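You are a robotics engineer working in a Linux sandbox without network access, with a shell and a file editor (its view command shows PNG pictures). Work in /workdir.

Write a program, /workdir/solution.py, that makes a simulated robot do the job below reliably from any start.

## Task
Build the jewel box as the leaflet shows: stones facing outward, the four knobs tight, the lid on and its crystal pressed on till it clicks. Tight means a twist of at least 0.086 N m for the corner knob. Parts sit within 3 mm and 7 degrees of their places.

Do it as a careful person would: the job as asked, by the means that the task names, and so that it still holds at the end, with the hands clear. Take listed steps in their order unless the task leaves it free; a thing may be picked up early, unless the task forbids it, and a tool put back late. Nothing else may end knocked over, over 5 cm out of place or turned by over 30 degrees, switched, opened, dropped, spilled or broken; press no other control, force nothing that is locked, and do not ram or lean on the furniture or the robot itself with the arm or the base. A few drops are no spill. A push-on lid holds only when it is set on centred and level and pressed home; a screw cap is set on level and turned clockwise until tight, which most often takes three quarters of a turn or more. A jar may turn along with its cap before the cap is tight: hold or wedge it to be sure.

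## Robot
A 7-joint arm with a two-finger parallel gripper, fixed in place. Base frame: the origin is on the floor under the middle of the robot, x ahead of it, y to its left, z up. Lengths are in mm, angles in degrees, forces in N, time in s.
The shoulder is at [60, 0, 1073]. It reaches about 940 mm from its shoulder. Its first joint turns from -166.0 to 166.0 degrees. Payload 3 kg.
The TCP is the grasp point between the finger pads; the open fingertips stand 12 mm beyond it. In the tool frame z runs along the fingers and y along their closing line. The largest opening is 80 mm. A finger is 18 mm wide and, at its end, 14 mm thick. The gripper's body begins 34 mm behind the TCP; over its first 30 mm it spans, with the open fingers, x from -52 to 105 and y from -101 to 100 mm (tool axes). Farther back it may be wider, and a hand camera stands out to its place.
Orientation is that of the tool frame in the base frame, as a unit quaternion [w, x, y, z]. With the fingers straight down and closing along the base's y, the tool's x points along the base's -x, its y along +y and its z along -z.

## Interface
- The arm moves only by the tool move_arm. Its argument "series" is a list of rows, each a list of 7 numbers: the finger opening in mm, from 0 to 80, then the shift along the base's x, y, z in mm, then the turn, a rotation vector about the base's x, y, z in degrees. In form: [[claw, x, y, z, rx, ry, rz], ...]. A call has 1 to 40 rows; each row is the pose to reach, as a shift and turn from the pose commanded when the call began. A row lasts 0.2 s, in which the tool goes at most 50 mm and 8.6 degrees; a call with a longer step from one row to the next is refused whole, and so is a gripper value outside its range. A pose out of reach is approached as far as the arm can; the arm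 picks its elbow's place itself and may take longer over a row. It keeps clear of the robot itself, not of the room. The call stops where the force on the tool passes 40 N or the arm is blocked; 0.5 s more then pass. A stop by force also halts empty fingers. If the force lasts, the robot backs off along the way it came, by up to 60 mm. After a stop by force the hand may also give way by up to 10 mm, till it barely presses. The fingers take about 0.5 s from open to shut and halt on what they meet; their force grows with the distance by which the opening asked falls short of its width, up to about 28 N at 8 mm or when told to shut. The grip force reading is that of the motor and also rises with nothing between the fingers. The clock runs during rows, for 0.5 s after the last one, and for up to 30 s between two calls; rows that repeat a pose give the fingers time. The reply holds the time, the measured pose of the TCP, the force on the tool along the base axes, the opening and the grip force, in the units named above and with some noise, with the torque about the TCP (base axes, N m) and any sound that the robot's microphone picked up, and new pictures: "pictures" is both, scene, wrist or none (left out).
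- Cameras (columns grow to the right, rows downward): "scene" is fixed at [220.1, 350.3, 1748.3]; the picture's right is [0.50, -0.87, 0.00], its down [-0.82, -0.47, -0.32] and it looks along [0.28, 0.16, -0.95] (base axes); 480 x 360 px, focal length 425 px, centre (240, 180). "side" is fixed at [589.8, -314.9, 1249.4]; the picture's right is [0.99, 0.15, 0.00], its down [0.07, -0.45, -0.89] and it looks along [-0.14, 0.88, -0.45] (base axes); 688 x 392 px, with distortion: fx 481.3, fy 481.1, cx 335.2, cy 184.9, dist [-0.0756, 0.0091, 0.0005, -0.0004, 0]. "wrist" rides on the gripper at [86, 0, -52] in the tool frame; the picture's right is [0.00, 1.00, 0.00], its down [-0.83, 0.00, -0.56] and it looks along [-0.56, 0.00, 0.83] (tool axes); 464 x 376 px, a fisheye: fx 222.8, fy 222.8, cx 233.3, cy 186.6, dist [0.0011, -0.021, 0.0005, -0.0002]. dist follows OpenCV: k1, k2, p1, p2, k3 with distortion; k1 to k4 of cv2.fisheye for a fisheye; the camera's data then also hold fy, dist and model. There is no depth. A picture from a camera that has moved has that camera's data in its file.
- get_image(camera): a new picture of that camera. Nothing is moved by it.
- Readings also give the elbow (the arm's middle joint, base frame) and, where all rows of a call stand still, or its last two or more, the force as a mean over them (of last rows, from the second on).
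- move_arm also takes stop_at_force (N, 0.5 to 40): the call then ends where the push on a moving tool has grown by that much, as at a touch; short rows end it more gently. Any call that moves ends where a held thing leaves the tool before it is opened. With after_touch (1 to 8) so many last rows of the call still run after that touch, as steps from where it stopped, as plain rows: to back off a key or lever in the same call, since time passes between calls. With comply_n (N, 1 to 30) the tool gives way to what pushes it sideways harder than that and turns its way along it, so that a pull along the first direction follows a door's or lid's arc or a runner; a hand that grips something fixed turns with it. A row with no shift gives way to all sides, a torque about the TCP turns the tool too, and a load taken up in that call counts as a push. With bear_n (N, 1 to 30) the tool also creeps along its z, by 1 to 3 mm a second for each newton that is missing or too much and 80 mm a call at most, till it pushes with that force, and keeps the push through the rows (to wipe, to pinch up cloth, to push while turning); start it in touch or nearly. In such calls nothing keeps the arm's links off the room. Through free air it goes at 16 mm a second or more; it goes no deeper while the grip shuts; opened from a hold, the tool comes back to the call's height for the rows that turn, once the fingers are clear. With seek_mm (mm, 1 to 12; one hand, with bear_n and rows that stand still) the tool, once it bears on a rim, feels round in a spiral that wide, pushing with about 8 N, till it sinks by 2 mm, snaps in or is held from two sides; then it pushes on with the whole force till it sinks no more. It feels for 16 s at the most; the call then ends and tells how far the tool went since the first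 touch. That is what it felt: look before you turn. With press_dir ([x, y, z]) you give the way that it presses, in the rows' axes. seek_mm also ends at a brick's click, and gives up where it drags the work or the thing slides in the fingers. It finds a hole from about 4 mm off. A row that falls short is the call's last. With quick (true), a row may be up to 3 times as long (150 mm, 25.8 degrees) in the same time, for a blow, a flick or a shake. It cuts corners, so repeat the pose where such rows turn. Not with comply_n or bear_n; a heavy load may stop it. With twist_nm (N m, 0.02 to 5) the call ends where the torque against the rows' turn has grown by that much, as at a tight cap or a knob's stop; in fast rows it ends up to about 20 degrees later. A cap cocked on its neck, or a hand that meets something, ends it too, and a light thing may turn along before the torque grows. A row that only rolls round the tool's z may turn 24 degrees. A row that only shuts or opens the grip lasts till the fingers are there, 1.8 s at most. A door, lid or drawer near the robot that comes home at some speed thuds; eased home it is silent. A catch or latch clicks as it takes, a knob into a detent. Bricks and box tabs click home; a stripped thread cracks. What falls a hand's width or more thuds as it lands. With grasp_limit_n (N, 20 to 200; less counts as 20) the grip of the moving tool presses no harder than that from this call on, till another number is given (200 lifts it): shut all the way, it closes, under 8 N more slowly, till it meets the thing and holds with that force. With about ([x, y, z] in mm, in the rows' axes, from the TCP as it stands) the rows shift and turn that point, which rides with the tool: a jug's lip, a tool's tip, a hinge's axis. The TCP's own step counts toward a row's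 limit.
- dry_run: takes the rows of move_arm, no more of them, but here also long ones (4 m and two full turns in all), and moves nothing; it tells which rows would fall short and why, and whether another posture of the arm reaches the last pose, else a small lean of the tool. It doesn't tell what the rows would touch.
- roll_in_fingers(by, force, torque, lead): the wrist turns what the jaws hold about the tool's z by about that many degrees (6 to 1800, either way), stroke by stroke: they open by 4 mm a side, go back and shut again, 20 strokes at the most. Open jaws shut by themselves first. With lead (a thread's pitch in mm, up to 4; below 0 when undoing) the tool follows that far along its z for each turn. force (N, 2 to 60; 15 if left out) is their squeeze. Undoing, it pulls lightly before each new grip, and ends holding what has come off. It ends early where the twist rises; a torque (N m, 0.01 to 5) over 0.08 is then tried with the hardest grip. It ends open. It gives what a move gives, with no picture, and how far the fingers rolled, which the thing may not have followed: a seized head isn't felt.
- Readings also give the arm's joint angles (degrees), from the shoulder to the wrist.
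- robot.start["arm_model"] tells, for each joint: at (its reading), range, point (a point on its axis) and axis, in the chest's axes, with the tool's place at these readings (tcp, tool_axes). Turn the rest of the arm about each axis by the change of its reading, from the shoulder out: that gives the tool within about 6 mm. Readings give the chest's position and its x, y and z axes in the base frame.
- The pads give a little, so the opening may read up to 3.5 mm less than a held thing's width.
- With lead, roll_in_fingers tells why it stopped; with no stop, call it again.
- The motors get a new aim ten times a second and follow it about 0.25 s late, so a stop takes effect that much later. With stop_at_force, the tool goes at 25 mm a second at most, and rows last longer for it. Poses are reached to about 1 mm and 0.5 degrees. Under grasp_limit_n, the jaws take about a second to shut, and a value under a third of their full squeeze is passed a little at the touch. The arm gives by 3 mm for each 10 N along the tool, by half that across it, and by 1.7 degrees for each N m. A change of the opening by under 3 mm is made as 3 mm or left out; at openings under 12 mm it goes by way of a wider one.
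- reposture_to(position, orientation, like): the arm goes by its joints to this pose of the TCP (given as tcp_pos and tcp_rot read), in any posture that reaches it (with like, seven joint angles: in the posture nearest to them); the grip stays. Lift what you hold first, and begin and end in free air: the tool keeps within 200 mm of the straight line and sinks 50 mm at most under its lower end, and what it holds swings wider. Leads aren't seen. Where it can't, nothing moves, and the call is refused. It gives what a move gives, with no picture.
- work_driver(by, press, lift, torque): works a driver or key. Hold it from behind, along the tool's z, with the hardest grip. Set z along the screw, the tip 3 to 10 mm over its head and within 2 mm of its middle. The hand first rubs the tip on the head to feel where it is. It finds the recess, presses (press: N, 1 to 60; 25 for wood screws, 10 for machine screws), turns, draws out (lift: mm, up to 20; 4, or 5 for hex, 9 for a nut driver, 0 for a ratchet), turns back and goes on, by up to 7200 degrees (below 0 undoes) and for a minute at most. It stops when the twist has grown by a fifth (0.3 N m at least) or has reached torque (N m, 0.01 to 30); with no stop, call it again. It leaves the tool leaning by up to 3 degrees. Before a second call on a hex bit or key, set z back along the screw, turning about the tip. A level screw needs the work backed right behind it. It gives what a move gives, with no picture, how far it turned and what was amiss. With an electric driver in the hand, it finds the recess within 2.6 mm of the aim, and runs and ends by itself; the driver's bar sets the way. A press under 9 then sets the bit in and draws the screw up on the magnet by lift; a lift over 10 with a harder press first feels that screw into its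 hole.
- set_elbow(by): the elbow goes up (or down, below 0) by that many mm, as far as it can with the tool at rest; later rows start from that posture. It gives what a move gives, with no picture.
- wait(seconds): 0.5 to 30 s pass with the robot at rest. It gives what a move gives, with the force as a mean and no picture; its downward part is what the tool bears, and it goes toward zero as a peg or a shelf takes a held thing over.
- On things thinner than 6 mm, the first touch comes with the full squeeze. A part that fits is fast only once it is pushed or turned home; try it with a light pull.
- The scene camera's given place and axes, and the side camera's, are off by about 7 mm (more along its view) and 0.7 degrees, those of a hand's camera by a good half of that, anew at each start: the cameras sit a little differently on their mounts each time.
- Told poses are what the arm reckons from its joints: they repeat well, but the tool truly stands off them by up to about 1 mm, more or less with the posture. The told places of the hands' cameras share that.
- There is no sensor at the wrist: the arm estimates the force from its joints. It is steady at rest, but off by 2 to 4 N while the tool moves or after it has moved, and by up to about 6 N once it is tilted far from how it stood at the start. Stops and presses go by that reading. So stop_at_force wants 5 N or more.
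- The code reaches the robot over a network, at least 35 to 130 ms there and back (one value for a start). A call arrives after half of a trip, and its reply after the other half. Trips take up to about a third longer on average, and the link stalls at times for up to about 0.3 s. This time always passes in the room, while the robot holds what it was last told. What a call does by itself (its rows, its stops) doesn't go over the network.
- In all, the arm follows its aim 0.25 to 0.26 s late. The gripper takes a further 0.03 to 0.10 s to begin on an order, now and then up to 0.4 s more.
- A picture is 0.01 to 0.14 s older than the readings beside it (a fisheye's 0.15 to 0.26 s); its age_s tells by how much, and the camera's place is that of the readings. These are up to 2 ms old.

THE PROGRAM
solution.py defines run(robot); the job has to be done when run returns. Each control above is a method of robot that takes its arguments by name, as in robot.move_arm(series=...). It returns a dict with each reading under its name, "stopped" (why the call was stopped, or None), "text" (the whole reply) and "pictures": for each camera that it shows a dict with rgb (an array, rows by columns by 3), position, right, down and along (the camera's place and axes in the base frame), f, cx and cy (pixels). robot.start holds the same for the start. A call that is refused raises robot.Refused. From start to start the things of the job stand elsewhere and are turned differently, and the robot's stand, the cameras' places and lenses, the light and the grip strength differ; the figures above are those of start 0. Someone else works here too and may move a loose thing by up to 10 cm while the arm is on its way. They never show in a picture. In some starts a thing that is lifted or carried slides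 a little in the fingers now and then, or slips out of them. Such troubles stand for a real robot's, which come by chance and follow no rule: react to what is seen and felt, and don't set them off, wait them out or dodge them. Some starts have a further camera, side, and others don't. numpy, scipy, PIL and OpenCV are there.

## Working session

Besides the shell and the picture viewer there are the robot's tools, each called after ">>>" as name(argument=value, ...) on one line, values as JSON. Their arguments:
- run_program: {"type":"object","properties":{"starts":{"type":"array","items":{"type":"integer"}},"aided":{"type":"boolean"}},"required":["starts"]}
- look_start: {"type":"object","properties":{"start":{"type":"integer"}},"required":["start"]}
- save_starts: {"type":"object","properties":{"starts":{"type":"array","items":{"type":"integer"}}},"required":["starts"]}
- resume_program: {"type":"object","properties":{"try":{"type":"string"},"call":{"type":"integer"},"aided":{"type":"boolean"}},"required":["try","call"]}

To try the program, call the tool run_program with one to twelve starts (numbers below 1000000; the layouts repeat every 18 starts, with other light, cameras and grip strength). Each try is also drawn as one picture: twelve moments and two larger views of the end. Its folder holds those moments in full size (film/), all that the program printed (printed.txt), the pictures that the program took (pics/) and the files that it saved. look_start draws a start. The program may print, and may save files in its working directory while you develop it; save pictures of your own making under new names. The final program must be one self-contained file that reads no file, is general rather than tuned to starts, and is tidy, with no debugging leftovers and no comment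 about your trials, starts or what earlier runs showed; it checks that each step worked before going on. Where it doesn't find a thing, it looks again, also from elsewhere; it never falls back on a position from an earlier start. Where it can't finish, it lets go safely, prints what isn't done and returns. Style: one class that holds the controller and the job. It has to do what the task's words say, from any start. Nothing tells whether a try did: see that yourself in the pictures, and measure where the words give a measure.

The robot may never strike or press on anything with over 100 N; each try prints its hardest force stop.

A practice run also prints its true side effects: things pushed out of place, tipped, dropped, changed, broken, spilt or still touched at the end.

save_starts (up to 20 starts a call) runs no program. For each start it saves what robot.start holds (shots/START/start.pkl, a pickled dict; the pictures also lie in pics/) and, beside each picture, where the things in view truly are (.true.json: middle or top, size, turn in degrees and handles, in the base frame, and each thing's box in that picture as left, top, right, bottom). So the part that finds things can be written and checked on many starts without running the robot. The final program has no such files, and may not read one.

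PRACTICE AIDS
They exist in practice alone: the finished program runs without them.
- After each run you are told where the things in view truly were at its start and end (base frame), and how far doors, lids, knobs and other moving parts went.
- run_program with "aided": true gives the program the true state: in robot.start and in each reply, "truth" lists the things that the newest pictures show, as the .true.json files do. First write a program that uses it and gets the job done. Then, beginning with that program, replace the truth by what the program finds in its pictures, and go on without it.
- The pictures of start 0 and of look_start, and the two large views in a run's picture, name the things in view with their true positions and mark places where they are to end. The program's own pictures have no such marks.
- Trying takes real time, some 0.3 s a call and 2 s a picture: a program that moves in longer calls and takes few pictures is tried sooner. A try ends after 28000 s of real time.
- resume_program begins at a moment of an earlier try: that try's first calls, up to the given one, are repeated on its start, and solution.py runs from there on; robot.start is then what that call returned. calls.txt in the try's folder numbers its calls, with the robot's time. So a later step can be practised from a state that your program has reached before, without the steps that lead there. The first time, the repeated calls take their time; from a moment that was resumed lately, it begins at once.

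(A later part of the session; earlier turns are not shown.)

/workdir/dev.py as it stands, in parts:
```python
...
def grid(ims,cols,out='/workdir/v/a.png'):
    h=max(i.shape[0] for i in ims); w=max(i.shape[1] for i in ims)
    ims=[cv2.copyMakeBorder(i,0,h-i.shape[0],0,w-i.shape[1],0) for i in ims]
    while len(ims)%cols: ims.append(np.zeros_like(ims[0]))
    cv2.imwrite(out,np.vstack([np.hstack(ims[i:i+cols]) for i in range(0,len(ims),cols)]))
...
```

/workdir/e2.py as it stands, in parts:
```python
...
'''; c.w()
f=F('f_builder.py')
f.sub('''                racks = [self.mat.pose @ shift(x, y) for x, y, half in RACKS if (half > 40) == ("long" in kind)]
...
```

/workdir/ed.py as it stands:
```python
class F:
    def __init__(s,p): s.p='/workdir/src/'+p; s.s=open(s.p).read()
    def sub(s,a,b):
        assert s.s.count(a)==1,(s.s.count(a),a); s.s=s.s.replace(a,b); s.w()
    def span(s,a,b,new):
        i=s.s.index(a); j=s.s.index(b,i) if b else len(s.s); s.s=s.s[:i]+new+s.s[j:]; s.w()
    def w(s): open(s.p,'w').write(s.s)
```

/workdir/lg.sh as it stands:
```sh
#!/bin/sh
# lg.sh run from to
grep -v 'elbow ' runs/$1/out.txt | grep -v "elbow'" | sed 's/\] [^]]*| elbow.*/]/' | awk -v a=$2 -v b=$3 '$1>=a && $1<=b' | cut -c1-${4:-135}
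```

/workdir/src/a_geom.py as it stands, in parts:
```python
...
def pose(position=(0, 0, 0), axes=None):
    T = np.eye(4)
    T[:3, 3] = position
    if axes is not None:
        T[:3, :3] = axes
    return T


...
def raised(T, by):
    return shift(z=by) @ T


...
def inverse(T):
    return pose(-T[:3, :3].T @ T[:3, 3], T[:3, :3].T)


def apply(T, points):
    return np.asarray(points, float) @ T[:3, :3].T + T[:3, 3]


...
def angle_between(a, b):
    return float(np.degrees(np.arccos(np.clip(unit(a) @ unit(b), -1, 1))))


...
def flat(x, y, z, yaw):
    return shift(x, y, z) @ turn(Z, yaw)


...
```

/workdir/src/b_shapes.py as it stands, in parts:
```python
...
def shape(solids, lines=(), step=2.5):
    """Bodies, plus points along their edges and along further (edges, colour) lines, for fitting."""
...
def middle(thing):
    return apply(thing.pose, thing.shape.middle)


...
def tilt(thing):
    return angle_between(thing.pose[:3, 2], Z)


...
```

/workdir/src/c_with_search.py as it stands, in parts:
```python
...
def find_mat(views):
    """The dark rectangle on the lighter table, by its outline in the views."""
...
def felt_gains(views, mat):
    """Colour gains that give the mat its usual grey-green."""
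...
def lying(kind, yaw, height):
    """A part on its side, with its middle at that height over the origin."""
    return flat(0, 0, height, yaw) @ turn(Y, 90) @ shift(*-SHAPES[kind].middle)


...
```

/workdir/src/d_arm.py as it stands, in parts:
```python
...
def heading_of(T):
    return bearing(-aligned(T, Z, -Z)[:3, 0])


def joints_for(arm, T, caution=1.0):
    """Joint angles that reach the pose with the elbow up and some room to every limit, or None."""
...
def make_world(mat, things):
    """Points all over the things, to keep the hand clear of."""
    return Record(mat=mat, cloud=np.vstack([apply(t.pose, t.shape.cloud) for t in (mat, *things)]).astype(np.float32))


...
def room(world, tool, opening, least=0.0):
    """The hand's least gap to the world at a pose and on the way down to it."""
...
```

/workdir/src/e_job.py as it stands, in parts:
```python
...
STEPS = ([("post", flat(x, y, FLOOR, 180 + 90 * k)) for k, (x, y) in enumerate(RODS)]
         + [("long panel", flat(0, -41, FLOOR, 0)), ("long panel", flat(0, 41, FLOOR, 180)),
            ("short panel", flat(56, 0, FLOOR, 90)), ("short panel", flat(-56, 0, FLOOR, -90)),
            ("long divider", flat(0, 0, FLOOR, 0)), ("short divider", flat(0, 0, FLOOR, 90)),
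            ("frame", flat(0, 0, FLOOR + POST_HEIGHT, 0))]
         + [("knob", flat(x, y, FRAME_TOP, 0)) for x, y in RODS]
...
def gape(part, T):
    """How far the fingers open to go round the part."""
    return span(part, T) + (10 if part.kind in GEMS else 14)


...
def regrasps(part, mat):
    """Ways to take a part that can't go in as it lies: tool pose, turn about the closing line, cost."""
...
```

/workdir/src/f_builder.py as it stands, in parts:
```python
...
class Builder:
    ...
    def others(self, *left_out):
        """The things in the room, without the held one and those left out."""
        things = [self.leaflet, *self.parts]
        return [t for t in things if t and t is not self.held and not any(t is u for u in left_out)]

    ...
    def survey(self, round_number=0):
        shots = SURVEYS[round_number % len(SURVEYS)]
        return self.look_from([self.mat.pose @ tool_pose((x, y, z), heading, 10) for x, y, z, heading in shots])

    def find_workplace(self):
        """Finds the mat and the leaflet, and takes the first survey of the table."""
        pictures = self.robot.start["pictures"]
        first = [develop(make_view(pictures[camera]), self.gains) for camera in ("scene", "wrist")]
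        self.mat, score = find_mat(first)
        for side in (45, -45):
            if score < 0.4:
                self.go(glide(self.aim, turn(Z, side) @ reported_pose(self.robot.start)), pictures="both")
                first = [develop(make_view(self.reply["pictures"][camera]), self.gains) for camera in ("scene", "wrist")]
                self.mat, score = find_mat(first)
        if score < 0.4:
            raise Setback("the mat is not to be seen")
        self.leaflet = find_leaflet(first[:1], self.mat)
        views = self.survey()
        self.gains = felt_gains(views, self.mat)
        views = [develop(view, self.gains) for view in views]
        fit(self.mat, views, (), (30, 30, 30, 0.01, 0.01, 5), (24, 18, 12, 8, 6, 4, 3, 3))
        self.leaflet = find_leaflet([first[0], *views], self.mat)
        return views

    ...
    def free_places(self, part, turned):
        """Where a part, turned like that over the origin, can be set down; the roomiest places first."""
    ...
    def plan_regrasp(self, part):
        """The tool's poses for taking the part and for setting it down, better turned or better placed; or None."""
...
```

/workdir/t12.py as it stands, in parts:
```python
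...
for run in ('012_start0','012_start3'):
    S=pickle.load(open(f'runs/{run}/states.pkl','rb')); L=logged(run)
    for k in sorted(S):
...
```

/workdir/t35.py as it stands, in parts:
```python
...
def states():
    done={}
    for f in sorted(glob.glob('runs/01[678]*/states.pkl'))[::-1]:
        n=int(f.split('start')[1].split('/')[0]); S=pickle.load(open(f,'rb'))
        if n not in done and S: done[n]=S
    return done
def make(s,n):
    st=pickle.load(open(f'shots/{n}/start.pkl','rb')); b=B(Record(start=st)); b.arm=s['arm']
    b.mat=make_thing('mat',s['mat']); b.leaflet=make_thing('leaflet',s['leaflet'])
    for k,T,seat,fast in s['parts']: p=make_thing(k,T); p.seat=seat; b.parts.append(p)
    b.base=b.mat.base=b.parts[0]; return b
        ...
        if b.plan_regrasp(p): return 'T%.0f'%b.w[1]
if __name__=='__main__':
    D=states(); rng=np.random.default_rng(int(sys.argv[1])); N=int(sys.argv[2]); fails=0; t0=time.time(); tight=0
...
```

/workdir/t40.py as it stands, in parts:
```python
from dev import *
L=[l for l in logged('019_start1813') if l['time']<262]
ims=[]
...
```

```bash
cd /workdir && python - <<'E'
from ed import F
f=F('f_builder.py')
f.sub('''        views = self.survey()
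        self.gains = felt_gains(views, self.mat)
''','''        views = self.survey()
        self.mat, _ = find_mat(views)
        self.gains = felt_gains(views, self.mat)
''')
E
cat > t43.py <<'E'
from t35 import *
import matplotlib; matplotlib.use('Agg')
E
python -c "import matplotlib" ; cat > t43.py <<'E'
from t35 import *
def topview(b,marks=(),sc=1.0,label=''):
    im=np.full((int(560*sc),int(960*sc),3),40,np.uint8); back=inverse(b.mat.pose)
    px=lambda P:((apply(back,P)[...,:2]*[1,-1]+[450,330])*sc).astype(int)
    for r in (330,400,700,798):
        P=np.array([(60+r*np.cos(a),r*np.sin(a),748) for a in np.linspace(-1,3,200)]); cv2.polylines(im,[px(P).reshape(-1,1,2)],False,(90,90,0),1)
    for t,c in [(b.mat,(0,120,0)),(b.leaflet,(120,120,120))]+[(p,(0,200,255) if p.seat is None else (255,100,200)) for p in b.parts]:
        for p in px(apply(t.pose,t.shape.cloud)):
            if 0<=p[0]<im.shape[1] and 0<=p[1]<im.shape[0]: im[p[1],p[0]]=c
    for P,c in marks: cv2.circle(im,tuple(map(int,px(np.array(P)))),4,c,1)
    cv2.putText(im,label,(3,15),0,.5,(255,255,255),1)
    return im
def load(run,k=-1):
    S=pickle.load(open(f'runs/{run}/states.pkl','rb')); n=int(run.split('start')[1])
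    return make(S[k],n%18),S[k]
if __name__=='__main__':
    ims=[]
    for run in ('019_start1805','019_start1808','019_start1809','019_start1813'):
        b,s=load(run); kind,seat=STEPS[s['step']]
        print(run,s['time'],kind,[(middle(p).round(),round(tilt(p))) for p in b.loose if p.kind==kind])
        p=[p for p in b.loose if p.kind==kind][0]
        fp=b.free_places(p,flat(0,0,0,0) if kind!='post' else lying('post',0,10))
        ims.append(topview(b,[(middle(p),(0,0,255))]+[(T[:3,3],(255,255,255)) for T,_ in fp[::12]],label=run))
    grid(ims,2)
E
python t43.py
```

```text
019_start1805 1650.3 post [(array([339.,  90., 750.]), 90)]
019_start1808 1756.8 lid [(array([338., 123., 760.]), 9)]
019_start1809 405.2 post [(array([447., 328., 759.]), 90)]
019_start1813 1156.7 post [(array([325., 612., 758.]), 90)]Traceback (most recent call last):
  File "<string>", line 1, in <module>
    import matplotlib
ModuleNotFoundError: No module named 'matplotlib'
```

View /workdir/v/a.png

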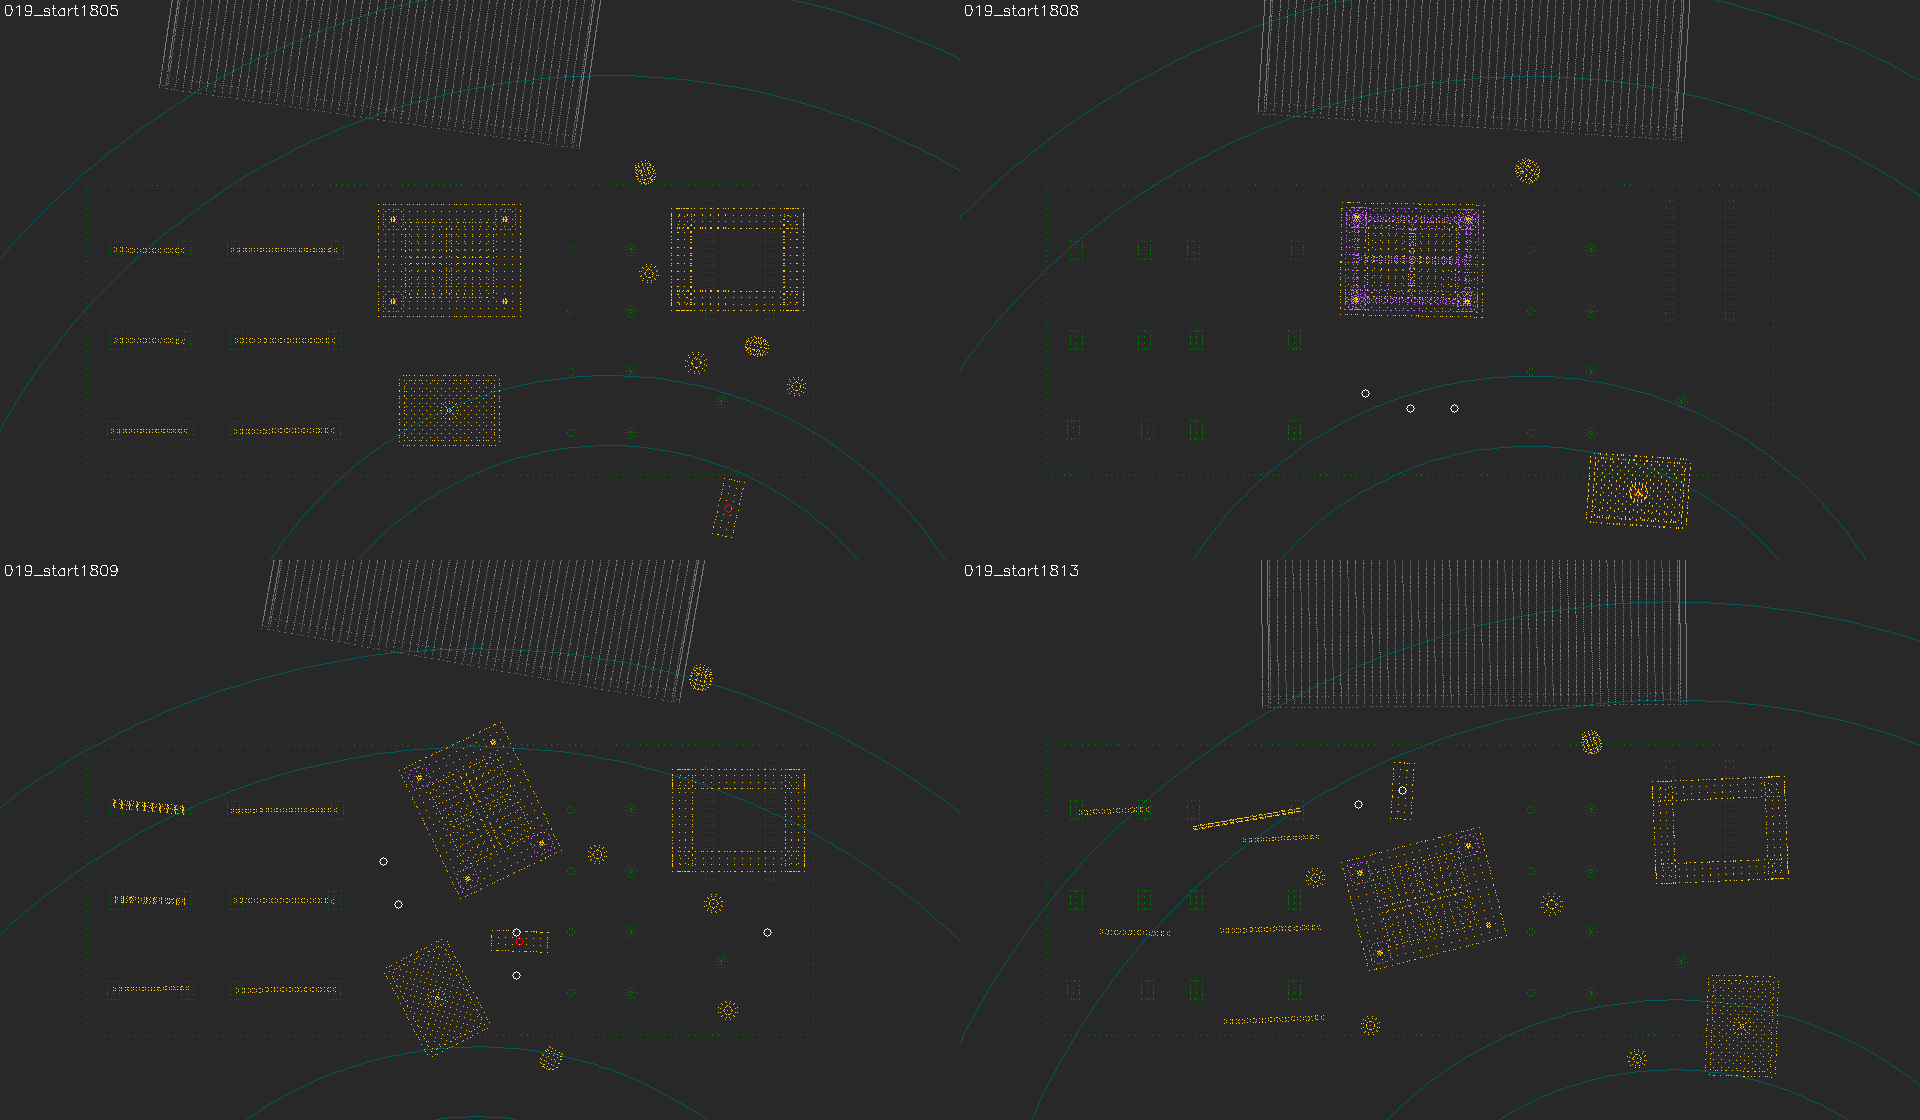

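```bash
cd /workdir && sh lg.sh 019_start1809 60 520 170 | tail -70; cat > t44.py <<'E'
from t43 import *
b,s=load('019_start1809'); p=[p for p in b.loose if p.kind=='post'][0]
print(p.pose); R=regrasps(p,b.mat); print(len(R))
t=time.time(); print(b.plan_regrasp(p) is not None,b.w,time.time()-t)
E
python t44.py
```

```text
  98 plan 0.20 
 104 pre 0.95 1.00 [-0.9  0.5 -0.8] 
 108 shut 20.00 20 0.01 
 109 !! stopped in row 7: the held thing left the tool; the commanded pose is now the measured one None [476.2 287.4 860. ] [-1.6 -0.3  0.3] [ 34.   13.9   0.6 136.4  -0.
 109 SETBACK the post slipped out of the fingers [476.2 287.4 860. ] [ 34.   13.9   0.6 136.4  -0.6  29.7 -85.5] , -130.0] | chest position: [0.0, -0.1, 1073.1] | chest a
 113 == post:0 t 212 
 126 seen post True 0.74 moved 3 at [476.7 284.6 775.7] tilt 0 
 126 plan 0.20 
 132 pre 0.95 1.00 [-0.8  0.4 -0. ] 
 135 shut 20.00 20 0.81 
 139 !! stopped in row 5: the held thing left the tool; the commanded pose is now the measured one None [481.3 365.2 905.1] [-2.3  0.   0.5] [ 31.3  15.5   9.7 125.2  -4.
 139 SETBACK the post slipped out of the fingers [481.3 365.2 905.1] [ 31.3  15.5   9.7 125.2  -4.2  39.9 -91.3] 0] | chest position: [0.0, -0.1, 1073.1] | chest axes: [[
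 142 == post:0 t 235 
 156 seen post True 0.68 moved 54 at [447.2 327.9 757.7] tilt 90 
 156 SETBACK there is no way to take the post [480.8 365.4 878.5] [  18.1   19.7   22.7  125.6  -12.7   36.8 -166.3] 36.8, -166.3]
 158 == post:0 t 246 
 169 seen post True 0.74 moved 2 at [516.7 210.5 775.7] tilt 0 
 169 plan 0.20 
 174 pre 0.94 1.00 [-0.2  1.2 -1.5] 
 178 shut 20.00 20 0.51 
 183 grip 0.00 0.91 0.91 
 183 base 0.92 0.77 0.61 [ 1.2 -0.2  0.1] 
 190 lower 0.30 [ 0.2 -0.1 -0.2] [-1.5 -0.1  1.7] 
 200 base 0.93 0.73 0.50 [-0.  -0.4 -0.1] 
 200 verify 0.81 [ 1.1  0.   1.  -0.1 -0.7 -1.1] 
 200 == post:1 t 289 
 211 seen post True 0.79 moved 3 at [301.9 579.1 775.7] tilt 0 
 211 plan 0.20 
 218 pre 0.80 0.99 [ 0.5  1.1 -0.8] 
 221 shut 20.00 20 -0.09 
 226 grip 0.00 0.87 0.87 
 226 base 0.90 0.80 0.61 [-0.5  0.9  0.1] 
 232 lower 0.66 [-0.1  0.1  0.1] [-1.8  0.3 -0.2] 
 244 base 0.90 0.73 0.52 [ 0.1 -0.6 -0. ] 
 244 verify 0.73 [ 0.2 -0.3  1.5  0.8  0.2  1.6] 
 244 == post:2 t 325 
 256 seen post True 0.70 moved 4 at [653.8  69.  749.7] tilt 90 
 256 regrasp 3.66 90.00 [14. 76.] 0 
 265 pre 0.89 1.00 [ 0.3 -0.2 -1.2] 
 268 shut 20.00 20.00 -0.01 
 294 seen post True 0.73 moved 1 at [609.9 117.1 775.7] tilt 0 
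 294 plan 0.57 
 302 pre 0.72 1.00 [ 0.9 -1.2  0.6] 
 306 shut 20.00 20 0.71 
 315 grip 0.00 0.86 0.86 
 315 base 0.92 0.79 0.58 [-0.9 -0.2  0.2] 
 322 lower 0.00 [-0. -0.  0.] [-1.8  0.3  1.2] 
 332 base 0.88 0.73 0.54 [ 0.4 -0.4  0. ] 
 332 verify 0.69 [ 0.9 -0.   1.8 -0.1 -0.3  0.1] 
 332 == post:3 t 402 
 339 seen post True 0.91 moved 1 at [447.3 328.4 757.7] tilt 90 
 339 STOCK 1 
 356 base 0.76 0.67 0.36 [-0.9  1.   0.4] 
 356 stock ['base' 'frame' 'lid' 'long panel' 'long panel' 'short panel' 'short panel' 'long divider' 'short divider' 'post' 'knob' 'knob' 'knob' 'crystal' 'knob'] 
 356 SETBACK there is no way to take the post [369.8 505.7 947.7] [ 58.9  19.9  -2.  109.    7.   59.5  27.8] 59.5, 27.8]
 361 == post:3 t 425 
 369 seen post True 0.89 moved 1 at [447.  328.1 758.7] tilt 90 
 369 SETBACK there is no way to take the post [447.2 328.8 857.8] [  27.5   14.8   12.2  136.1   -6.2   29.4 -120.7] 9.4, -120.7]
 371 == post:3 t 432 
 384 seen post True 0.66 moved 1 at [447.  328.4 757.7] tilt 90 
 384 SETBACK there is no way to take the post [447.4 327.6 828.9] [ 56.7  19.4 -15.2 135.5  11.1  26.4  72.2]  26.4, 72.2]
 386 == post:3 t 442 
 394 seen post True 0.92 moved 0 at [447.  328.5 757.7] tilt 90 
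 394 SETBACK there is no way to take the post [446.7 328.5 828. ] [ 39.5  18.8   0.8 135.6  -0.2  25.9 -74.8] 5.9, -74.8]
 397 == post:3 t 448 
 403 seen post True 0.90 moved 2 at [447.1 328.  759.3] tilt 90 
 403 SETBACK there is no way to take the post [446.7 328.2 827.5] [ 54.6  19.4 -13.1 135.5  10.1  26.1   2.6]  26.1, 2.6]
 405 == post:3 t 454 
 420 seen post True 0.69 moved 2 at [447.  328.2 757.7] tilt 90 
 420 SETBACK there is no way to take the post [447.5 328.2 829.7] [ 60.3  19.6 -18.4 135.6  13.4  26.2  85.3]  26.2, 85.3]
[[ -0.     0.73   0.68 427.96]
 [  0.01   0.68  -0.73 348.49]
 [ -1.     0.    -0.01 759.46]
 [  0.     0.     0.     1.  ]]
98
False ('regrasp', inf, 90.38427650724033, None, 0) 0.18073415756225586
```

```bash
cd /workdir && cat > t44.py <<'E'
from t43 import *
b,s=load(sys.argv[1]); p=[p for p in b.loose if p.kind==STEPS[s['step']][0]][0]
R=regrasps(p,b.mat); W=make_world(b.mat,b.others()); W2=make_world(b.mat,b.others(p))
print(p.pose,b.mat.pose[2,3],np.linalg.norm(apply(p.pose,p.shape.points)[:,2]-748))
for T,sw,c in R:
    if sw: continue
    j=[joints_for(b.arm,U,0) for U in (T,raised(T,70))]
    print((T[:3,3]-middle(p)).round(),'h%.0f lean%.0f'%(heading_of(T),angle_between(T[:3,2],-Z)),'gape %.0f'%gape(p,T),'room %.1f %.1f'%(room(W,T,gape(p,T)),room(W2,T,gape(p,T))),[None if x is None else x.round() for x in j])
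E
python t44.py 019_start1809 | head -30
```

```text
[[ -0.     0.73   0.68 427.96]
 [  0.01   0.68  -0.73 348.49]
 [ -1.     0.    -0.01 759.46]
 [  0.     0.     0.     1.  ]] 747.6874611804695 42.63340165864482
[ 10. -10.   4.] h-47 lean0 gape 34 room -7.4 -7.4 [array([ 39.,  29.,   0., 133.,  -0.,  18.,  86.]), array([ 39.,  18.,   0., 136.,  -0.,  26.,  86.])]
[  9. -10.   4.] h-47 lean14 gape 34 room -7.7 -7.7 [None, array([ 40.,  18.,   0., 134., -29.,  30., 113.])]
[ 8. -9.  5.] h-47 lean29 gape 34 room -12.8 -12.8 [None, None]
[ 10. -11.   4.] h-47 lean14 gape 34 room -8.5 -8.5 [array([ 38.,  29.,   0., 130.,  34.,  26.,  54.]), array([ 37.,  19.,   0., 133.,  27.,  32.,  61.])]
[ 11. -11.   5.] h-47 lean27 gape 34 room -7.7 -7.7 [array([ 34.,  31.,   0., 126.,  47.,  37.,  39.]), array([ 33.,  21.,   0., 130.,  41.,  43.,  46.])]
[ 11. -12.   5.] h-47 lean38 gape 34 room -6.4 -6.4 [array([ 30.,  33.,   0., 123.,  53.,  48.,  32.]), array([ 29.,  24.,   0., 126.,  48.,  53.,  38.])]
[ 11. -12.   5.] h-47 lean47 gape 34 room -3.6 -3.6 [array([ 26.,  36.,   0., 119.,  56.,  58.,  28.]), array([ 26.,  27.,   0., 123.,  53.,  61.,  33.])]
[0. 0. 4.] h-47 lean0 gape 34 room -7.4 -7.4 [array([ 40.,  29.,   0., 134.,  -0.,  18.,  87.]), array([ 40.,  18.,   0., 136.,  -0.,  26.,  87.])]
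[-1.  1.  4.] h-47 lean14 gape 34 room -7.1 -7.1 [None, array([ 42.,  18.,   0., 134., -29.,  30., 114.])]
[-1.  1.  5.] h-47 lean29 gape 34 room -20.6 -20.6 [None, None]
[ 1. -1.  4.] h-47 lean14 gape 34 room -10.8 -10.8 [array([ 40.,  29.,   0., 131.,  35.,  25.,  54.]), array([ 38.,  19.,   0., 134.,  27.,  32.,  62.])]
[ 1. -1.  5.] h-47 lean27 gape 34 room -9.8 -9.8 [array([ 36.,  31.,   0., 127.,  49.,  37.,  39.]), array([ 35.,  20.,   0., 130.,  42.,  42.,  47.])]
[ 1. -2.  5.] h-47 lean38 gape 34 room -8.8 -8.8 [array([ 31.,  33.,   0., 123.,  54.,  48.,  32.]), array([ 31.,  23.,   0., 127.,  50.,  52.,  38.])]
[ 2. -2.  5.] h-47 lean47 gape 34 room -7.1 -7.1 [array([ 28.,  36.,   0., 120.,  57.,  57.,  28.]), array([ 27.,  26.,   0., 124.,  54.,  60.,  34.])]
[-8.  9.  4.] h-47 lean0 gape 34 room -7.4 -7.4 [array([ 42.,  29.,   0., 134.,  -0.,  18.,  89.]), array([ 42.,  18.,   0., 136.,  -0.,  26.,  89.])]
[-9.  9.  4.] h-47 lean14 gape 34 room -13.4 -13.4 [None, array([ 43.,  18.,   0., 134., -29.,  31., 115.])]
[-9. 10.  5.] h-47 lean29 gape 34 room -26.4 -26.4 [None, None]
[-8.  8.  4.] h-47 lean14 gape 34 room -12.7 -12.7 [array([ 41.,  29.,   0., 131.,  35.,  25.,  55.]), array([ 40.,  19.,   0., 134.,  28.,  31.,  63.])]
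[-7.  8.  5.] h-47 lean27 gape 34 room -13.3 -13.3 [array([ 37.,  31.,   0., 127.,  50.,  36.,  40.]), array([ 36.,  20.,   0., 131.,  43.,  41.,  47.])]
[-7.  7.  5.] h-47 lean38 gape 34 room -12.5 -12.5 [array([ 33.,  33.,   0., 124.,  56.,  47.,  32.]), array([ 32.,  23.,   0., 127.,  51.,  51.,  39.])]
[-6.  7.  5.] h-47 lean47 gape 34 room -11.0 -11.0 [array([ 29.,  36.,   0., 121.,  59.,  56.,  28.]), array([ 29.,  26.,   0., 125.,  55.,  60.,  34.])]
[ 10. -10.   4.] h133 lean0 gape 34 room -7.4 -7.4 [array([ 39.,  29.,   0., 133.,   0.,  18., -94.]), array([ 39.,  18.,   0., 136.,   0.,  26., -94.])]
[ 10. -11.   4.] h133 lean14 gape 34 room -8.5 -8.5 [array([  38.,   29.,    0.,  130.,   34.,   26., -127.]), array([  37.,   19.,    0.,  133.,   27.,   32., -120.])]
[ 11. -11.   5.] h133 lean29 gape 34 room -7.8 -7.8 [array([  33.,   31.,    0.,  126.,   49.,   39., -143.]), array([  32.,   21.,    0.,  129.,   43.,   44., -136.])]
[  9. -10.   4.] h133 lean14 gape 34 room -7.7 -7.7 [array([ 39.,  29.,   0., 131., -38.,  23., -59.]), array([ 40.,  18.,   0., 135., -29.,  29., -67.])]
[ 8. -9.  5.] h133 lean27 gape 34 room -10.1 -10.1 [array([ 43.,  30.,   0., 128., -54.,  34., -41.]), array([ 44.,  20.,   0., 132., -47.,  39., -50.])]
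```

```bash
cd /workdir && python t44.py 019_start1809 | tail -14; python t44.py 019_start1805 | cut -c1-190; cat > t45.py <<'E'
from t43 import *
b,s=load('019_start1808'); print(b.arm.limits); print(b.arm.points.round())
E
python t45.py
```

```text
[0. 0. 4.] h43 lean0 gape 70 room 0.2 0.2 [array([ 40.,  29.,   0., 134.,  -0.,  18.,  -3.]), array([ 40.,  18.,   0., 136.,  -0.,  26.,  -3.])]
[-1. -1.  4.] h43 lean14 gape 70 room 0.2 0.2 [array([ 36.,  30.,   0., 140., -21.,  -4.,  14.]), array([ 41.,  17.,   0., 144.,   6.,   4.,  -7.])]
[-1. -1.  5.] h43 lean29 gape 70 room 0.1 0.1 [array([ 39.,  35.,   0., 146.,  -4., -29.,  -0.]), array([ 38.,  21.,   0., 151.,  -7., -20.,   2.])]
[1. 1. 4.] h43 lean14 gape 70 room -0.8 -0.8 [array([ 40.,  32.,   0., 123.,  -1.,  39.,  -2.]), array([ 40.,  22.,   0., 125.,  -1.,  47.,  -2.])]
[1. 1. 5.] h43 lean27 gape 70 room -16.8 -16.8 [array([ 41.,  37.,   0., 112.,  -1.,  58.,  -1.]), array([ 41.,  29.,   0., 114.,  -1.,  65.,  -2.])]
[2. 1. 5.] h43 lean38 gape 70 room -25.8 -25.8 [array([ 41.,  43.,   0., 101.,  -2.,  74.,  -1.]), array([ 41.,  35.,   0., 103.,  -1.,  80.,  -2.])]
[2. 2. 5.] h43 lean47 gape 70 room -27.4 -27.4 [array([41., 50.,  0., 91., -2., 86., -1.]), array([41., 42.,  0., 93., -2., 92., -1.])]
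[0. 0. 4.] h-137 lean0 gape 70 room -8.8 -8.8 [array([  40.,   29.,    0.,  134.,    0.,   18., -183.]), array([  40.,   18.,    0.,  136.,    0.,   26., -183.])]
[1. 1. 4.] h-137 lean14 gape 70 room -8.7 -8.7 [array([  40.,   32.,    0.,  123.,   -1.,   39., -182.]), array([  40.,   22.,    0.,  125.,   -1.,   47., -182.])]
[1. 1. 5.] h-137 lean29 gape 70 room -19.4 -19.4 [array([  41.,   38.,    0.,  110.,   -1.,   61., -181.]), array([  41.,   30.,    0.,  112.,   -1.,   68., -182.])]
[-1. -1.  4.] h-137 lean14 gape 70 room 0.2 0.2 [None, array([  41.,   17.,    0.,  144.,    6.,    5., -188.])]
[-1. -1.  5.] h-137 lean27 gape 70 room 0.2 0.2 [array([  39.,   34.,    0.,  145.,   -5.,  -26., -180.]), array([  38.,   20.,    0.,  150.,   -8.,  -17., -177.])]
[-2. -1.  5.] h-137 lean38 gape 70 room -0.3 -0.3 [None, None]
[-2. -2.  5.] h-137 lean47 gape 70 room -0.5 -0.5 [None, None]
[[ -0.49  -0.    -0.87 363.55]
 [  0.87  -0.    -0.49 104.08]
 [  0.    -1.     0.   749.62]
 [  0.     0.     0.     1.  ]] 747.611140108145 28.651927498681417
[-12.  -7.   4.] h-151 lean0 gape 34 room 3.5 3.5 [array([  17.,   17.,    0.,  172.,   -0.,   -9., -192.]), None]
[-12.  -7.  11.] h-151 lean0 gape 34 room 7.0 8.0 [array([  17.,   14.,    0.,  173.,   -0.,   -7., -192.]), None]
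[-11.  -6.   5.] h-151 lean14 gape 34 room 3.5 3.5 [array([  16.,   14.,    0.,  165.,  -12.,   15., -181.]), array([  18.,   -4.,    0.,  168.,   -5.,   30., -186.])]
[-11.  -6.   6.] h-151 lean29 gape 34 room -1.4 -1.4 [array([  19.,   17.,    0.,  155.,   -8.,   36., -182.]), array([  20.,    3.,    0.,  158.,   -6.,   48., -184.])]
[-13.  -7.   5.] h-151 lean14 gape 34 room 3.5 3.5 [None, None]
[-14.  -8.   6.] h-151 lean27 gape 34 room 3.5 3.5 [None, None]
[-14.  -8.   6.] h-151 lean38 gape 34 room 3.5 3.5 [None, None]
[-14.  -8.   6.] h-151 lean47 gape 34 room 3.5 3.5 [None, None]
[0. 0. 4.] h-151 lean0 gape 34 room 3.5 3.5 [array([  18.,   17.,    0.,  170.,   -0.,   -7., -191.]), None]
[ 0.  0. 11.] h-151 lean0 gape 34 room 7.0 8.0 [array([  18.,   15.,    0.,  171.,   -0.,   -5., -191.]), None]
[1. 0. 5.] h-151 lean14 gape 34 room 3.5 3.5 [array([  17.,   15.,    0.,  163.,  -10.,   16., -182.]), array([  18.,   -2.,    0.,  166.,   -5.,   30., -186.])]
[1. 1. 6.] h-151 lean29 gape 34 room -1.4 -1.4 [array([  19.,   18.,    0.,  153.,   -8.,   37., -182.]), array([  20.,    4.,    0.,  155.,   -6.,   49., -184.])]
[-1. -0.  5.] h-151 lean14 gape 34 room 3.5 3.5 [None, None]
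[-1. -1.  6.] h-151 lean27 gape 34 room 3.5 3.5 [None, None]
[-2. -1.  6.] h-151 lean38 gape 34 room 3.5 3.5 [None, None]
[-2. -1.  6.] h-151 lean47 gape 34 room 3.5 3.5 [None, None]
[10.  6.  4.] h-151 lean0 gape 34 room 3.5 3.5 [array([  18.,   17.,    0.,  168.,   -0.,   -6., -191.]), array([  18.,   -3.,    0.,  173.,    0.,   10., -191.])]
[10.  6. 11.] h-151 lean0 gape 34 room 4.8 4.8 [array([  18.,   15.,    0.,  169.,   -0.,   -4., -190.]), array([  18.,   -5.,    0.,  173.,    0.,   12., -191.])]
[11.  6.  5.] h-151 lean14 gape 34 room 3.5 3.5 [array([  18.,   16.,    0.,  161.,   -9.,   17., -182.]), array([  19.,   -1.,    0.,  164.,   -5.,   31., -186.])]
[12.  7.  6.] h-151 lean29 gape 34 room -1.4 -1.4 [array([  20.,   19.,    0.,  151.,   -7.,   39., -183.]), array([  20.,    6.,    0.,  153.,   -6.,   50., -184.])]
[10.  5.  5.] h-151 lean14 gape 34 room 3.5 3.5 [array([  14.,   25.,    0.,  173.,   -7.,  -31., -189.]), None]
[9. 5. 6.] h-151 lean27 gape 34 room 3.0 3.0 [None, None]
[9. 5. 6.] h-151 lean38 gape 34 room 3.5 3.5 [None, None]
[8. 5. 6.] h-151 lean47 gape 34 room 3.5 3.5 [None, None]
[-12.  -7.   4.] h29 lean0 gape 34 room 3.5 3.5 [array([ 18.,  17.,   0., 172.,   0.,  -9., -12.]), None]
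[-12.  -7.  11.] h29 lean0 gape 34 room 7.0 8.0 [array([ 18.,  14.,   0., 173.,   0.,  -7., -12.]), None]
[-13.  -7.   5.] h29 lean14 gape 34 room 3.5 3.5 [None, None]
[-14.  -8.   6.] h29 lean29 gape 34 room 3.5 3.5 [None, None]
[-11.  -6.   5.] h29 lean14 gape 34 room 3.5 3.5 [array([ 16.,  14.,   0., 165., -12.,  15.,  -1.]), array([ 18.,  -4.,   0., 168.,  -5.,  30.,  -6.])]
[-11.  -6.   6.] h29 lean27 gape 34 room 3.5 3.5 [array([ 19.,  17.,   0., 157.,  -9.,  34.,  -2.]), array([ 19.,   2.,   0., 159.,  -6.,  46.,  -4.])]
[-10.  -6.   6.] h29 lean38 gape 34 room 3.5 3.5 [array([ 20.,  21.,   0., 149.,  -8.,  48.,  -2.]), array([ 20.,   8.,   0., 151.,  -6.,  58.,  -4.])]
[-10.  -6.   6.] h29 lean47 gape 34 room 0.9 0.9 [array([ 21.,  26.,   0., 142.,  -7.,  59.,  -2.]), array([ 21.,  14.,   0., 145.,  -6.,  68.,  -3.])]
[0. 0. 4.] h29 lean0 gape 34 room 3.5 3.5 [array([ 18.,  17.,   0., 170.,   0.,  -7., -11.]), None]
[ 0.  0. 11.] h29 lean0 gape 34 room 7.0 8.0 [array([ 18.,  15.,   0., 171.,   0.,  -5., -11.]), None]
[-1. -0.  5.] h29 lean14 gape 34 room 3.5 3.5 [None, None]
[-1. -1.  6.] h29 lean29 gape 34 room 3.5 3.5 [None, None]
[1. 0. 5.] h29 lean14 gape 34 room 3.5 3.5 [array([ 17.,  15.,   0., 163., -11.,  16.,  -2.]), array([ 18.,  -2.,   0., 166.,  -5.,  30.,  -6.])]
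[1. 1. 6.] h29 lean27 gape 34 room 3.5 3.5 [array([ 19.,  18.,   0., 154.,  -8.,  35.,  -2.]), array([ 20.,   3.,   0., 157.,  -6.,  47.,  -4.])]
[2. 1. 6.] h29 lean38 gape 34 room 3.5 3.5 [array([ 20.,  22.,   0., 146.,  -7.,  49.,  -2.]), array([ 21.,  10.,   0., 149.,  -6.,  59.,  -4.])]
[2. 1. 6.] h29 lean47 gape 34 room 0.9 0.9 [array([ 21.,  27.,   0., 140.,  -7.,  60.,  -2.]), array([ 21.,  16.,   0., 142.,  -6.,  69.,  -3.])]
[10.  6.  4.] h29 lean0 gape 34 room 3.5 3.5 [array([ 19.,  17.,   0., 168.,   0.,  -6., -11.]), array([ 18.,  -3.,   0., 172.,  -0.,  10., -11.])]
[10.  6. 11.] h29 lean0 gape 34 room 4.8 4.8 [array([ 19.,  15.,   0., 169.,   0.,  -4., -11.]), array([ 18.,  -5.,   0., 173.,  -0.,  12., -11.])]
[10.  5.  5.] h29 lean14 gape 34 room 3.5 3.5 [array([ 14.,  25.,   0., 173.,  -7., -31.,  -9.]), None]
[9. 5. 6.] h29 lean29 gape 34 room 3.5 3.5 [None, None]
[11.  6.  5.] h29 lean14 gape 34 room 3.5 3.5 [array([ 18.,  16.,   0., 161.,  -9.,  18.,  -2.]), array([ 19.,  -1.,   0., 164.,  -5.,  31.,  -6.])]
[12.  7.  6.] h29 lean27 gape 34 room 3.5 3.5 [array([ 20.,  19.,   0., 152.,  -7.,  36.,  -3.]), array([ 20.,   5.,   0., 155.,  -6.,  47.,  -4.])]
[12.  7.  6.] h29 lean38 gape 34 room 3.5 3.5 [array([ 21.,  23.,   0., 144.,  -7.,  50.,  -2.]), array([ 21.,  11.,   0., 147.,  -6.,  60.,  -4.])]
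[13.  7.  6.] h29 lean47 gape 34 room 0.9 0.9 [array([ 21.,  28.,   0., 137.,  -6.,  61.,  -2.]), array([ 22.,  17.,   0., 140.,  -6.,  70.,  -3.])]
[0. 0. 4.] h-61 lean0 gape 70 room -4.5 -4.5 [array([ 18.,  17.,   0., 170.,  -0.,  -7.,  79.]), None]
[ 0.  0. 11.] h-61 lean0 gape 70 room 1.5 1.5 [array([ 18.,  15.,   0., 171.,  -0.,  -5.,  79.]), None]
[-0.  1.  5.] h-61 lean14 gape 70 room -4.5 -4.5 [array([  11.,   16.,    0.,  160.,  -92.,   13., -197.]), None]
[-1.  1.  6.] h-61 lean29 gape 70 room -4.5 -4.5 [array([  23.,   15.,    0.,  160.,  -88.,   29., -189.]), None]
[ 0. -1.  5.] h-61 lean14 gape 70 room -4.5 -4.5 [array([ 24.,  16.,   0., 161.,  72.,  15.,  13.]), array([ 18.,  -4.,   0., 170.,  40.,  22.,  41.])]
[ 1. -1.  6.] h-61 lean27 gape 70 room -4.5 -4.5 [array([ 14.,  16.,   0., 159.,  65.,  29.,  10.]), array([ 11.,  -2.,   0., 165.,  48.,  35.,  27.])]
[ 1. -2.  6.] h-61 lean38 gape 70 room -4.5 -4.5 [array([  6.,  19.,   0., 156.,  60.,  41.,   8.]), array([  4.,   3.,   0., 161.,  50.,  47.,  20.])]
[ 1. -2.  6.] h-61 lean47 gape 70 room -4.5 -4.5 [array([  1.,  22.,   0., 152.,  57.,  50.,   7.]), array([ -1.,   7.,   0., 157.,  50.,  56.,  16.])]
[0. 0. 4.] h119 lean0 gape 70 room -4.5 -4.5 [array([  18.,   17.,    0.,  170.,    0.,   -7., -101.]), None]
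[ 0.  0. 11.] h119 lean0 gape 70 room 1.5 1.5 [array([  18.,   15.,    0.,  171.,    0.,   -5., -101.]), None]
[ 0. -1.  5.] h119 lean14 gape 70 room -4.5 -4.5 [array([  24.,   16.,    0.,  161.,   72.,   15., -167.]), array([  19.,   -4.,    0.,  170.,   40.,   21., -139.])]
[ 1. -1.  6.] h119 lean29 gape 70 room -4.5 -4.5 [array([  12.,   16.,    0.,  159.,   65.,   31., -170.]), array([   9.,   -1.,    0.,  165.,   49.,   37., -154.])]
[-0.  1.  5.] h119 lean14 gape 70 room -4.5 -4.5 [array([ 11.,  16.,   0., 160., -92.,  13., -16.]), array([ 14.,  -4.,   0., 171., -56.,  16., -51.])]
[-1.  1.  6.] h119 lean27 gape 70 room -4.5 -4.5 [array([ 21.,  15.,   0., 160., -89.,  27., -10.]), array([ 23.,  -4.,   0., 168., -68.,  29., -32.])]
[-1.  2.  6.] h119 lean38 gape 70 room -4.5 -4.5 [array([ 30.,  17.,   0., 159., -85.,  38.,  -6.]), array([ 31.,  -1.,   0., 166., -70.,  41., -23.])]
[-1.  2.  6.] h119 lean47 gape 70 room -4.5 -4.5 [array([ 37.,  20.,   0., 157., -80.,  47.,  -3.]), array([ 38.,   3.,   0., 164., -70.,  50., -17.])]
[[-164.  164.]
 [ -99.   99.]
 [-164.  164.]
 [   6.  174.]
 [-164.  164.]
 [ -33.  179.]
 [-209.  119.]]
[[  60.    0. 1073.]
 [  60.    0. 1073.]
 [  50.  -16. 1388.]
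 [  95.   53. 1393.]
 [ 301.  364. 1269.]
 [ 301.  364. 1269.]
 [ 349.  438. 1162.]]
```

```bash
cd /workdir && sh lg.sh 019_start1803 1060 1130 330; echo; sh lg.sh 019_start1805 300 330 330; echo;  sh lg.sh 019_start1811 60 720 150 | grep -v ' pre \| shut \| grip '
```

```text
1063 seen knob True 0.73 moved 1 at [565.  511.2 750.6] tilt 0 
1063 plan inf 
1063 regrasp 8.77 0.00 [14. 14.] 0 
1078 pre 0.00 0.00 [0. 0. 0.] 
1081 shut 17.80 18.60 -0.17 
1083 route -3.13 22.32 
1094 !! stopped in row 10: the force on the tool passed its limit at 40 N (the readings are from after the stop); the commanded pose is now the measured one None [537.  151.5 762.7] [-0.5 -3.4  0.3] [ 29.3  31.   -9.7 126.2  -1.9  35.8 -24. ] [] 
1110 seen knob True 0.81 moved 1 at [534.2 147.6 758.9] tilt 0 
1110 plan 2.78 
1114 pre 0.82 1.00 [-0.2  0.1  0.3] 
1118 shut 17.80 18.60 0.29 
1123 grip 0.00 0.65 0.65 
1123 base 0.60 0.60 0.22 [ 0.1  0.8 -0.1] 
1127 lower 6.59 [-0.4 -0.1 -0.1] [ 0.7 -0.9  3.8] 

 300 seen knob True 0.82 moved 1 at [365.4 127.4 758.3] tilt 0 
 300 regrasp 5.86 0.00 [0. 0.] 0 
 306 pre 0.75 1.00 [ 0.2  0.1 -0.1] 
 310 shut 17.50 18.60 0.13 
 319 !! stopped in row 10: the force on the tool passed its limit at 40 N (the readings are from after the stop); the commanded pose is now the measured one None [459.8 306.7 763. ] [-0.6  1.   1.5] [ -5.7  37.1  37.1 130.5 -50.9  27.8 -48.9] [] 

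  96 seen post True 0.81 moved 2 at [312.2 581.9 774.6] tilt 0 
  96 plan 0.20 
 112 base 0.90 0.80 0.58 [-0.1  1.4  0. ] 
 119 lower 0.32 [-0.2  0.3  0.2] [ 0.3 -0.1  0.9] 
 130 base 0.87 0.69 0.57 [ 0.2 -0.5  0.1] 
 130 verify 0.43 [-0.2  0.   1.2  0.3 -0.2  0.1] 
 130 == post:1 t 238 
 142 seen post True 0.69 moved 2 at [477.5 184.4 774.6] tilt 0 
 142 plan 0.20 
 159 base 0.86 0.72 0.64 [-0.5  0.   0.2] 
 166 lower 0.63 [-0.6 -0.3 -0.2] [-0.8  1.6  2.4] 
 177 base 0.86 0.70 0.56 [ 0.2 -0.2 -0.1] 
 177 verify 0.72 [-0.2 -0.5  1.4 -0.4  0.8  1.8] 
 177 == post:2 t 284 
 190 seen post True 0.69 moved 3 at [434.5  90.6 774.6] tilt 0 
 190 plan 0.95 
 212 base 0.91 0.75 0.58 [-0.  -1.4 -0.1] 
 219 lower 4.59 [-0.1 -0.7 -0. ] [-1.9 -1.4  0.3] 
 237 seek None 
 238 lower -0.51 [-2.7 -4.5  0.6] [ 0.6  0.5 -1. ] 
 250 base 0.78 0.74 0.52 [-2.  -2.   0.8] 
 250 verify 0.69 [-1.2 -1.6  0.9  0.2  0.  -0.6] 
 250 == post:3 t 404 
 268 seen post True 0.71 moved 2 at [511.3 100.7 774.6] tilt 0 
 268 plan 0.20 
 283 base 0.83 0.73 0.57 [-0.5 -0.8  0.5] 
 290 lower 0.37 [-0.3 -0.5  0.2] [-1.9 -0.8  3.9] 
 301 base 0.81 0.69 0.50 [-1.  -0.8  0.5] 
 301 verify 0.65 [-0.2 -0.   1.6  0.3 -0.2 -0.6] 
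 301 == long panel:4 t 449 
 314 seen long panel True 0.82 moved 2 at [193.4 490.5 774.1] tilt 0 
 314 plan 0.35 
 327 base 0.83 0.72 0.49 [-0.4 -0.5  0.4] 
 331 lower 55.53 [ 0.5  0.6 -0. ] [2.1 1.6 0.6] 
 338 !! stopped in row 3: it sank and bears again, or is held from two sides; the commanded pose is now the measured one None [343.6 401.1 851.6] [-0.
 338 seek stopped in row 3: it sank and bears again, or is held from two sides; the commanded pose is now the measured one 
 339 lower 45.64 [ 0.7  1.2 -0.3] [-0.6  0.7  0.1] 
 346 !! stopped in row 3: it sank and bears again, or is held from two sides; the commanded pose is now the measured one None [345.3 401.4 844.9] [0.1
 346 seek stopped in row 3: it sank and bears again, or is held from two sides; the commanded pose is now the measured one 
 347 lower 39.71 [0.7 2.2 0.6] [0.5 0.2 1.9] 
 362 !! stopped in row 3: it sank and bears again, or is held from two sides; the commanded pose is now the measured one None [342.5 404.1 839. ] [ 0.
 362 seek stopped in row 3: it sank and bears again, or is held from two sides; the commanded pose is now the measured one 
 363 lower 34.80 [-3.2  7.2  0. ] [-0.3 -1.4  2.5] 
 363 SETBACK the long panel does not go into its place [342.8 404.8 839.2] [  61.9   15.8   -7.4  138.    34.    27.9 -112.7] 0.0, 0.0001], [0.0, 1.0,
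 371 lower 10.66 [-0.5  0.4  0. ] [0.  0.9 0.4] 
 389 seek None 
 390 lower 5.36 [-3.4  6.9  4.4] [0.6 1.3 0.7] 
 390 SETBACK the long panel does not go into its place [189.6 498.1 794.5] [ 75.5  24.6  -0.1 133.   -1.9  23.1 -63.1] [[1.0, 0.0, 0.0], [0.0, 1.0, 0.
 397 lower 5.16 [ 0.5  0.2 -0.1] [-1.1 -0.6  3.4] 
 405 !! stopped in row 3: it sank and bears again, or is held from two sides; the commanded pose is now the measured one None [193.5 490.3 793.8] [ 0.
 405 seek stopped in row 3: it sank and bears again, or is held from two sides; the commanded pose is now the measured one 
 406 lower 4.46 [1.  0.5 3.9] [ 0.2 -1.3  0.3] 
 410 == long panel:4 t 703 
 423 seen long panel True 0.87 moved 2 at [132.  424.9 774.1] tilt 0 
 423 plan 0.48 
 436 base 0.81 0.73 0.48 [-1.3 -0.3  0.4] 
 440 lower 55.53 [ 0.2  0.3 -0.1] [0.6 1.5 0.3] 
 446 !! stopped in row 3: it sank and bears again, or is held from two sides; the commanded pose is now the measured one None [341.7 403.1 851.5] [ 0.
 446 seek stopped in row 3: it sank and bears again, or is held from two sides; the commanded pose is now the measured one 
 448 lower 46.02 [-0.8  4.2  0.1] [ 1.   1.5 -0.1] 
 454 !! stopped in row 3: it sank and bears again, or is held from two sides; the commanded pose is now the measured one None [345.2 405.1 842.3] [1.1
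 454 seek stopped in row 3: it sank and bears again, or is held from two sides; the commanded pose is now the measured one 
 455 lower 37.48 [-0.6  7.9  2.6] [0.4 0.7 1.3] 
 455 SETBACK the long panel does not go into its place [345.4 405.8 841.7] [  50.4   15.6    3.1  137.6   27.6   28.3 -111.1] 0001], [0.0, 1.0, 0.0001
 463 lower 7.36 [ 0.1 -0.4  0.2] [ 1.2 -0.5  1. ] 
 480 seek None 
 481 lower 5.26 [-6.5 -2.6  3.5] [-0.2  0.9 -0.8] 
 481 SETBACK the long panel does not go into its place [125.3 421.7 794.4] [ 69.5  16.2   9.4 150.3 -11.4  13.1 -50.2] [[1.0, 0.0, 0.0], [0.0, 1.0, 0.
 488 lower 4.66 [-0.8 -0.4  0.4] [ 0.2 -0.6  0.4] 
 497 !! stopped in row 3: it sank and bears again, or is held from two sides; the commanded pose is now the measured one None [132.2 425.5 793.7] [0.3
 497 seek stopped in row 3: it sank and bears again, or is held from two sides; the commanded pose is now the measured one 
 498 lower 4.36 [0.8 0.9 4.2] [-0.3  0.3 -0.5] 
 501 == long panel:4 t 912 
 508 seen long panel True 0.89 moved 4 at [192.2 493.2 781.1] tilt 8 
 508 plan 0.37 
 520 base 0.82 0.73 0.47 [-1.3 -0.9  0.1] 
 527 lower 0.81 [-0.1 -0.3 -0.1] [ 0.3  0.2 -0.8] 
 538 base 0.78 0.65 0.52 [0.1 0.  0.2] 
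 546 probe 1.83 
 546 == long panel:5 t 965 
 553 seen long panel True 0.90 moved 3 at [131.  427.4 780.8] tilt 8 
 553 plan 2.33 
 571 base 0.69 0.64 0.42 [-0.5  0.7 -0.2] 
 578 lower 0.74 [ 0.2 -0.1  0.2] [0.6 0.9 0.1] 
 589 base 0.71 0.60 0.51 [ 0.  -0.1  0.1] 
 598 probe 1.87 
 598 == short panel:6 t 1033 
 612 seen short panel True 0.84 moved 5 at [155.7 649.2 774.1] tilt 0 
 612 plan 1.81 
 627 base 0.69 0.58 0.51 [0.3 0.3 0.1] 
 634 lower 0.75 [ 0.2  0.1 -0.2] [0.3 0.3 1.6] 
 645 base 0.66 0.53 0.50 [-0.2 -0.2  0.2] 
 656 probe 2.03 
 656 == short panel:7 t 1103 
 668 seen short panel True 0.85 moved 3 at [ 94.3 582.9 774.1] tilt 0 
 668 plan 0.35 
 681 base 0.66 0.57 0.47 [-0.9 -0.1  0.4] 
 688 lower 0.36 [0.3 0.3 0.1] [-0.4  1.4 -0.1] 
 699 base 0.62 0.50 0.48 [ 0.3 -0.1 -0.1] 
 709 probe 1.75 
 709 == long divider:8 t 1163 
```

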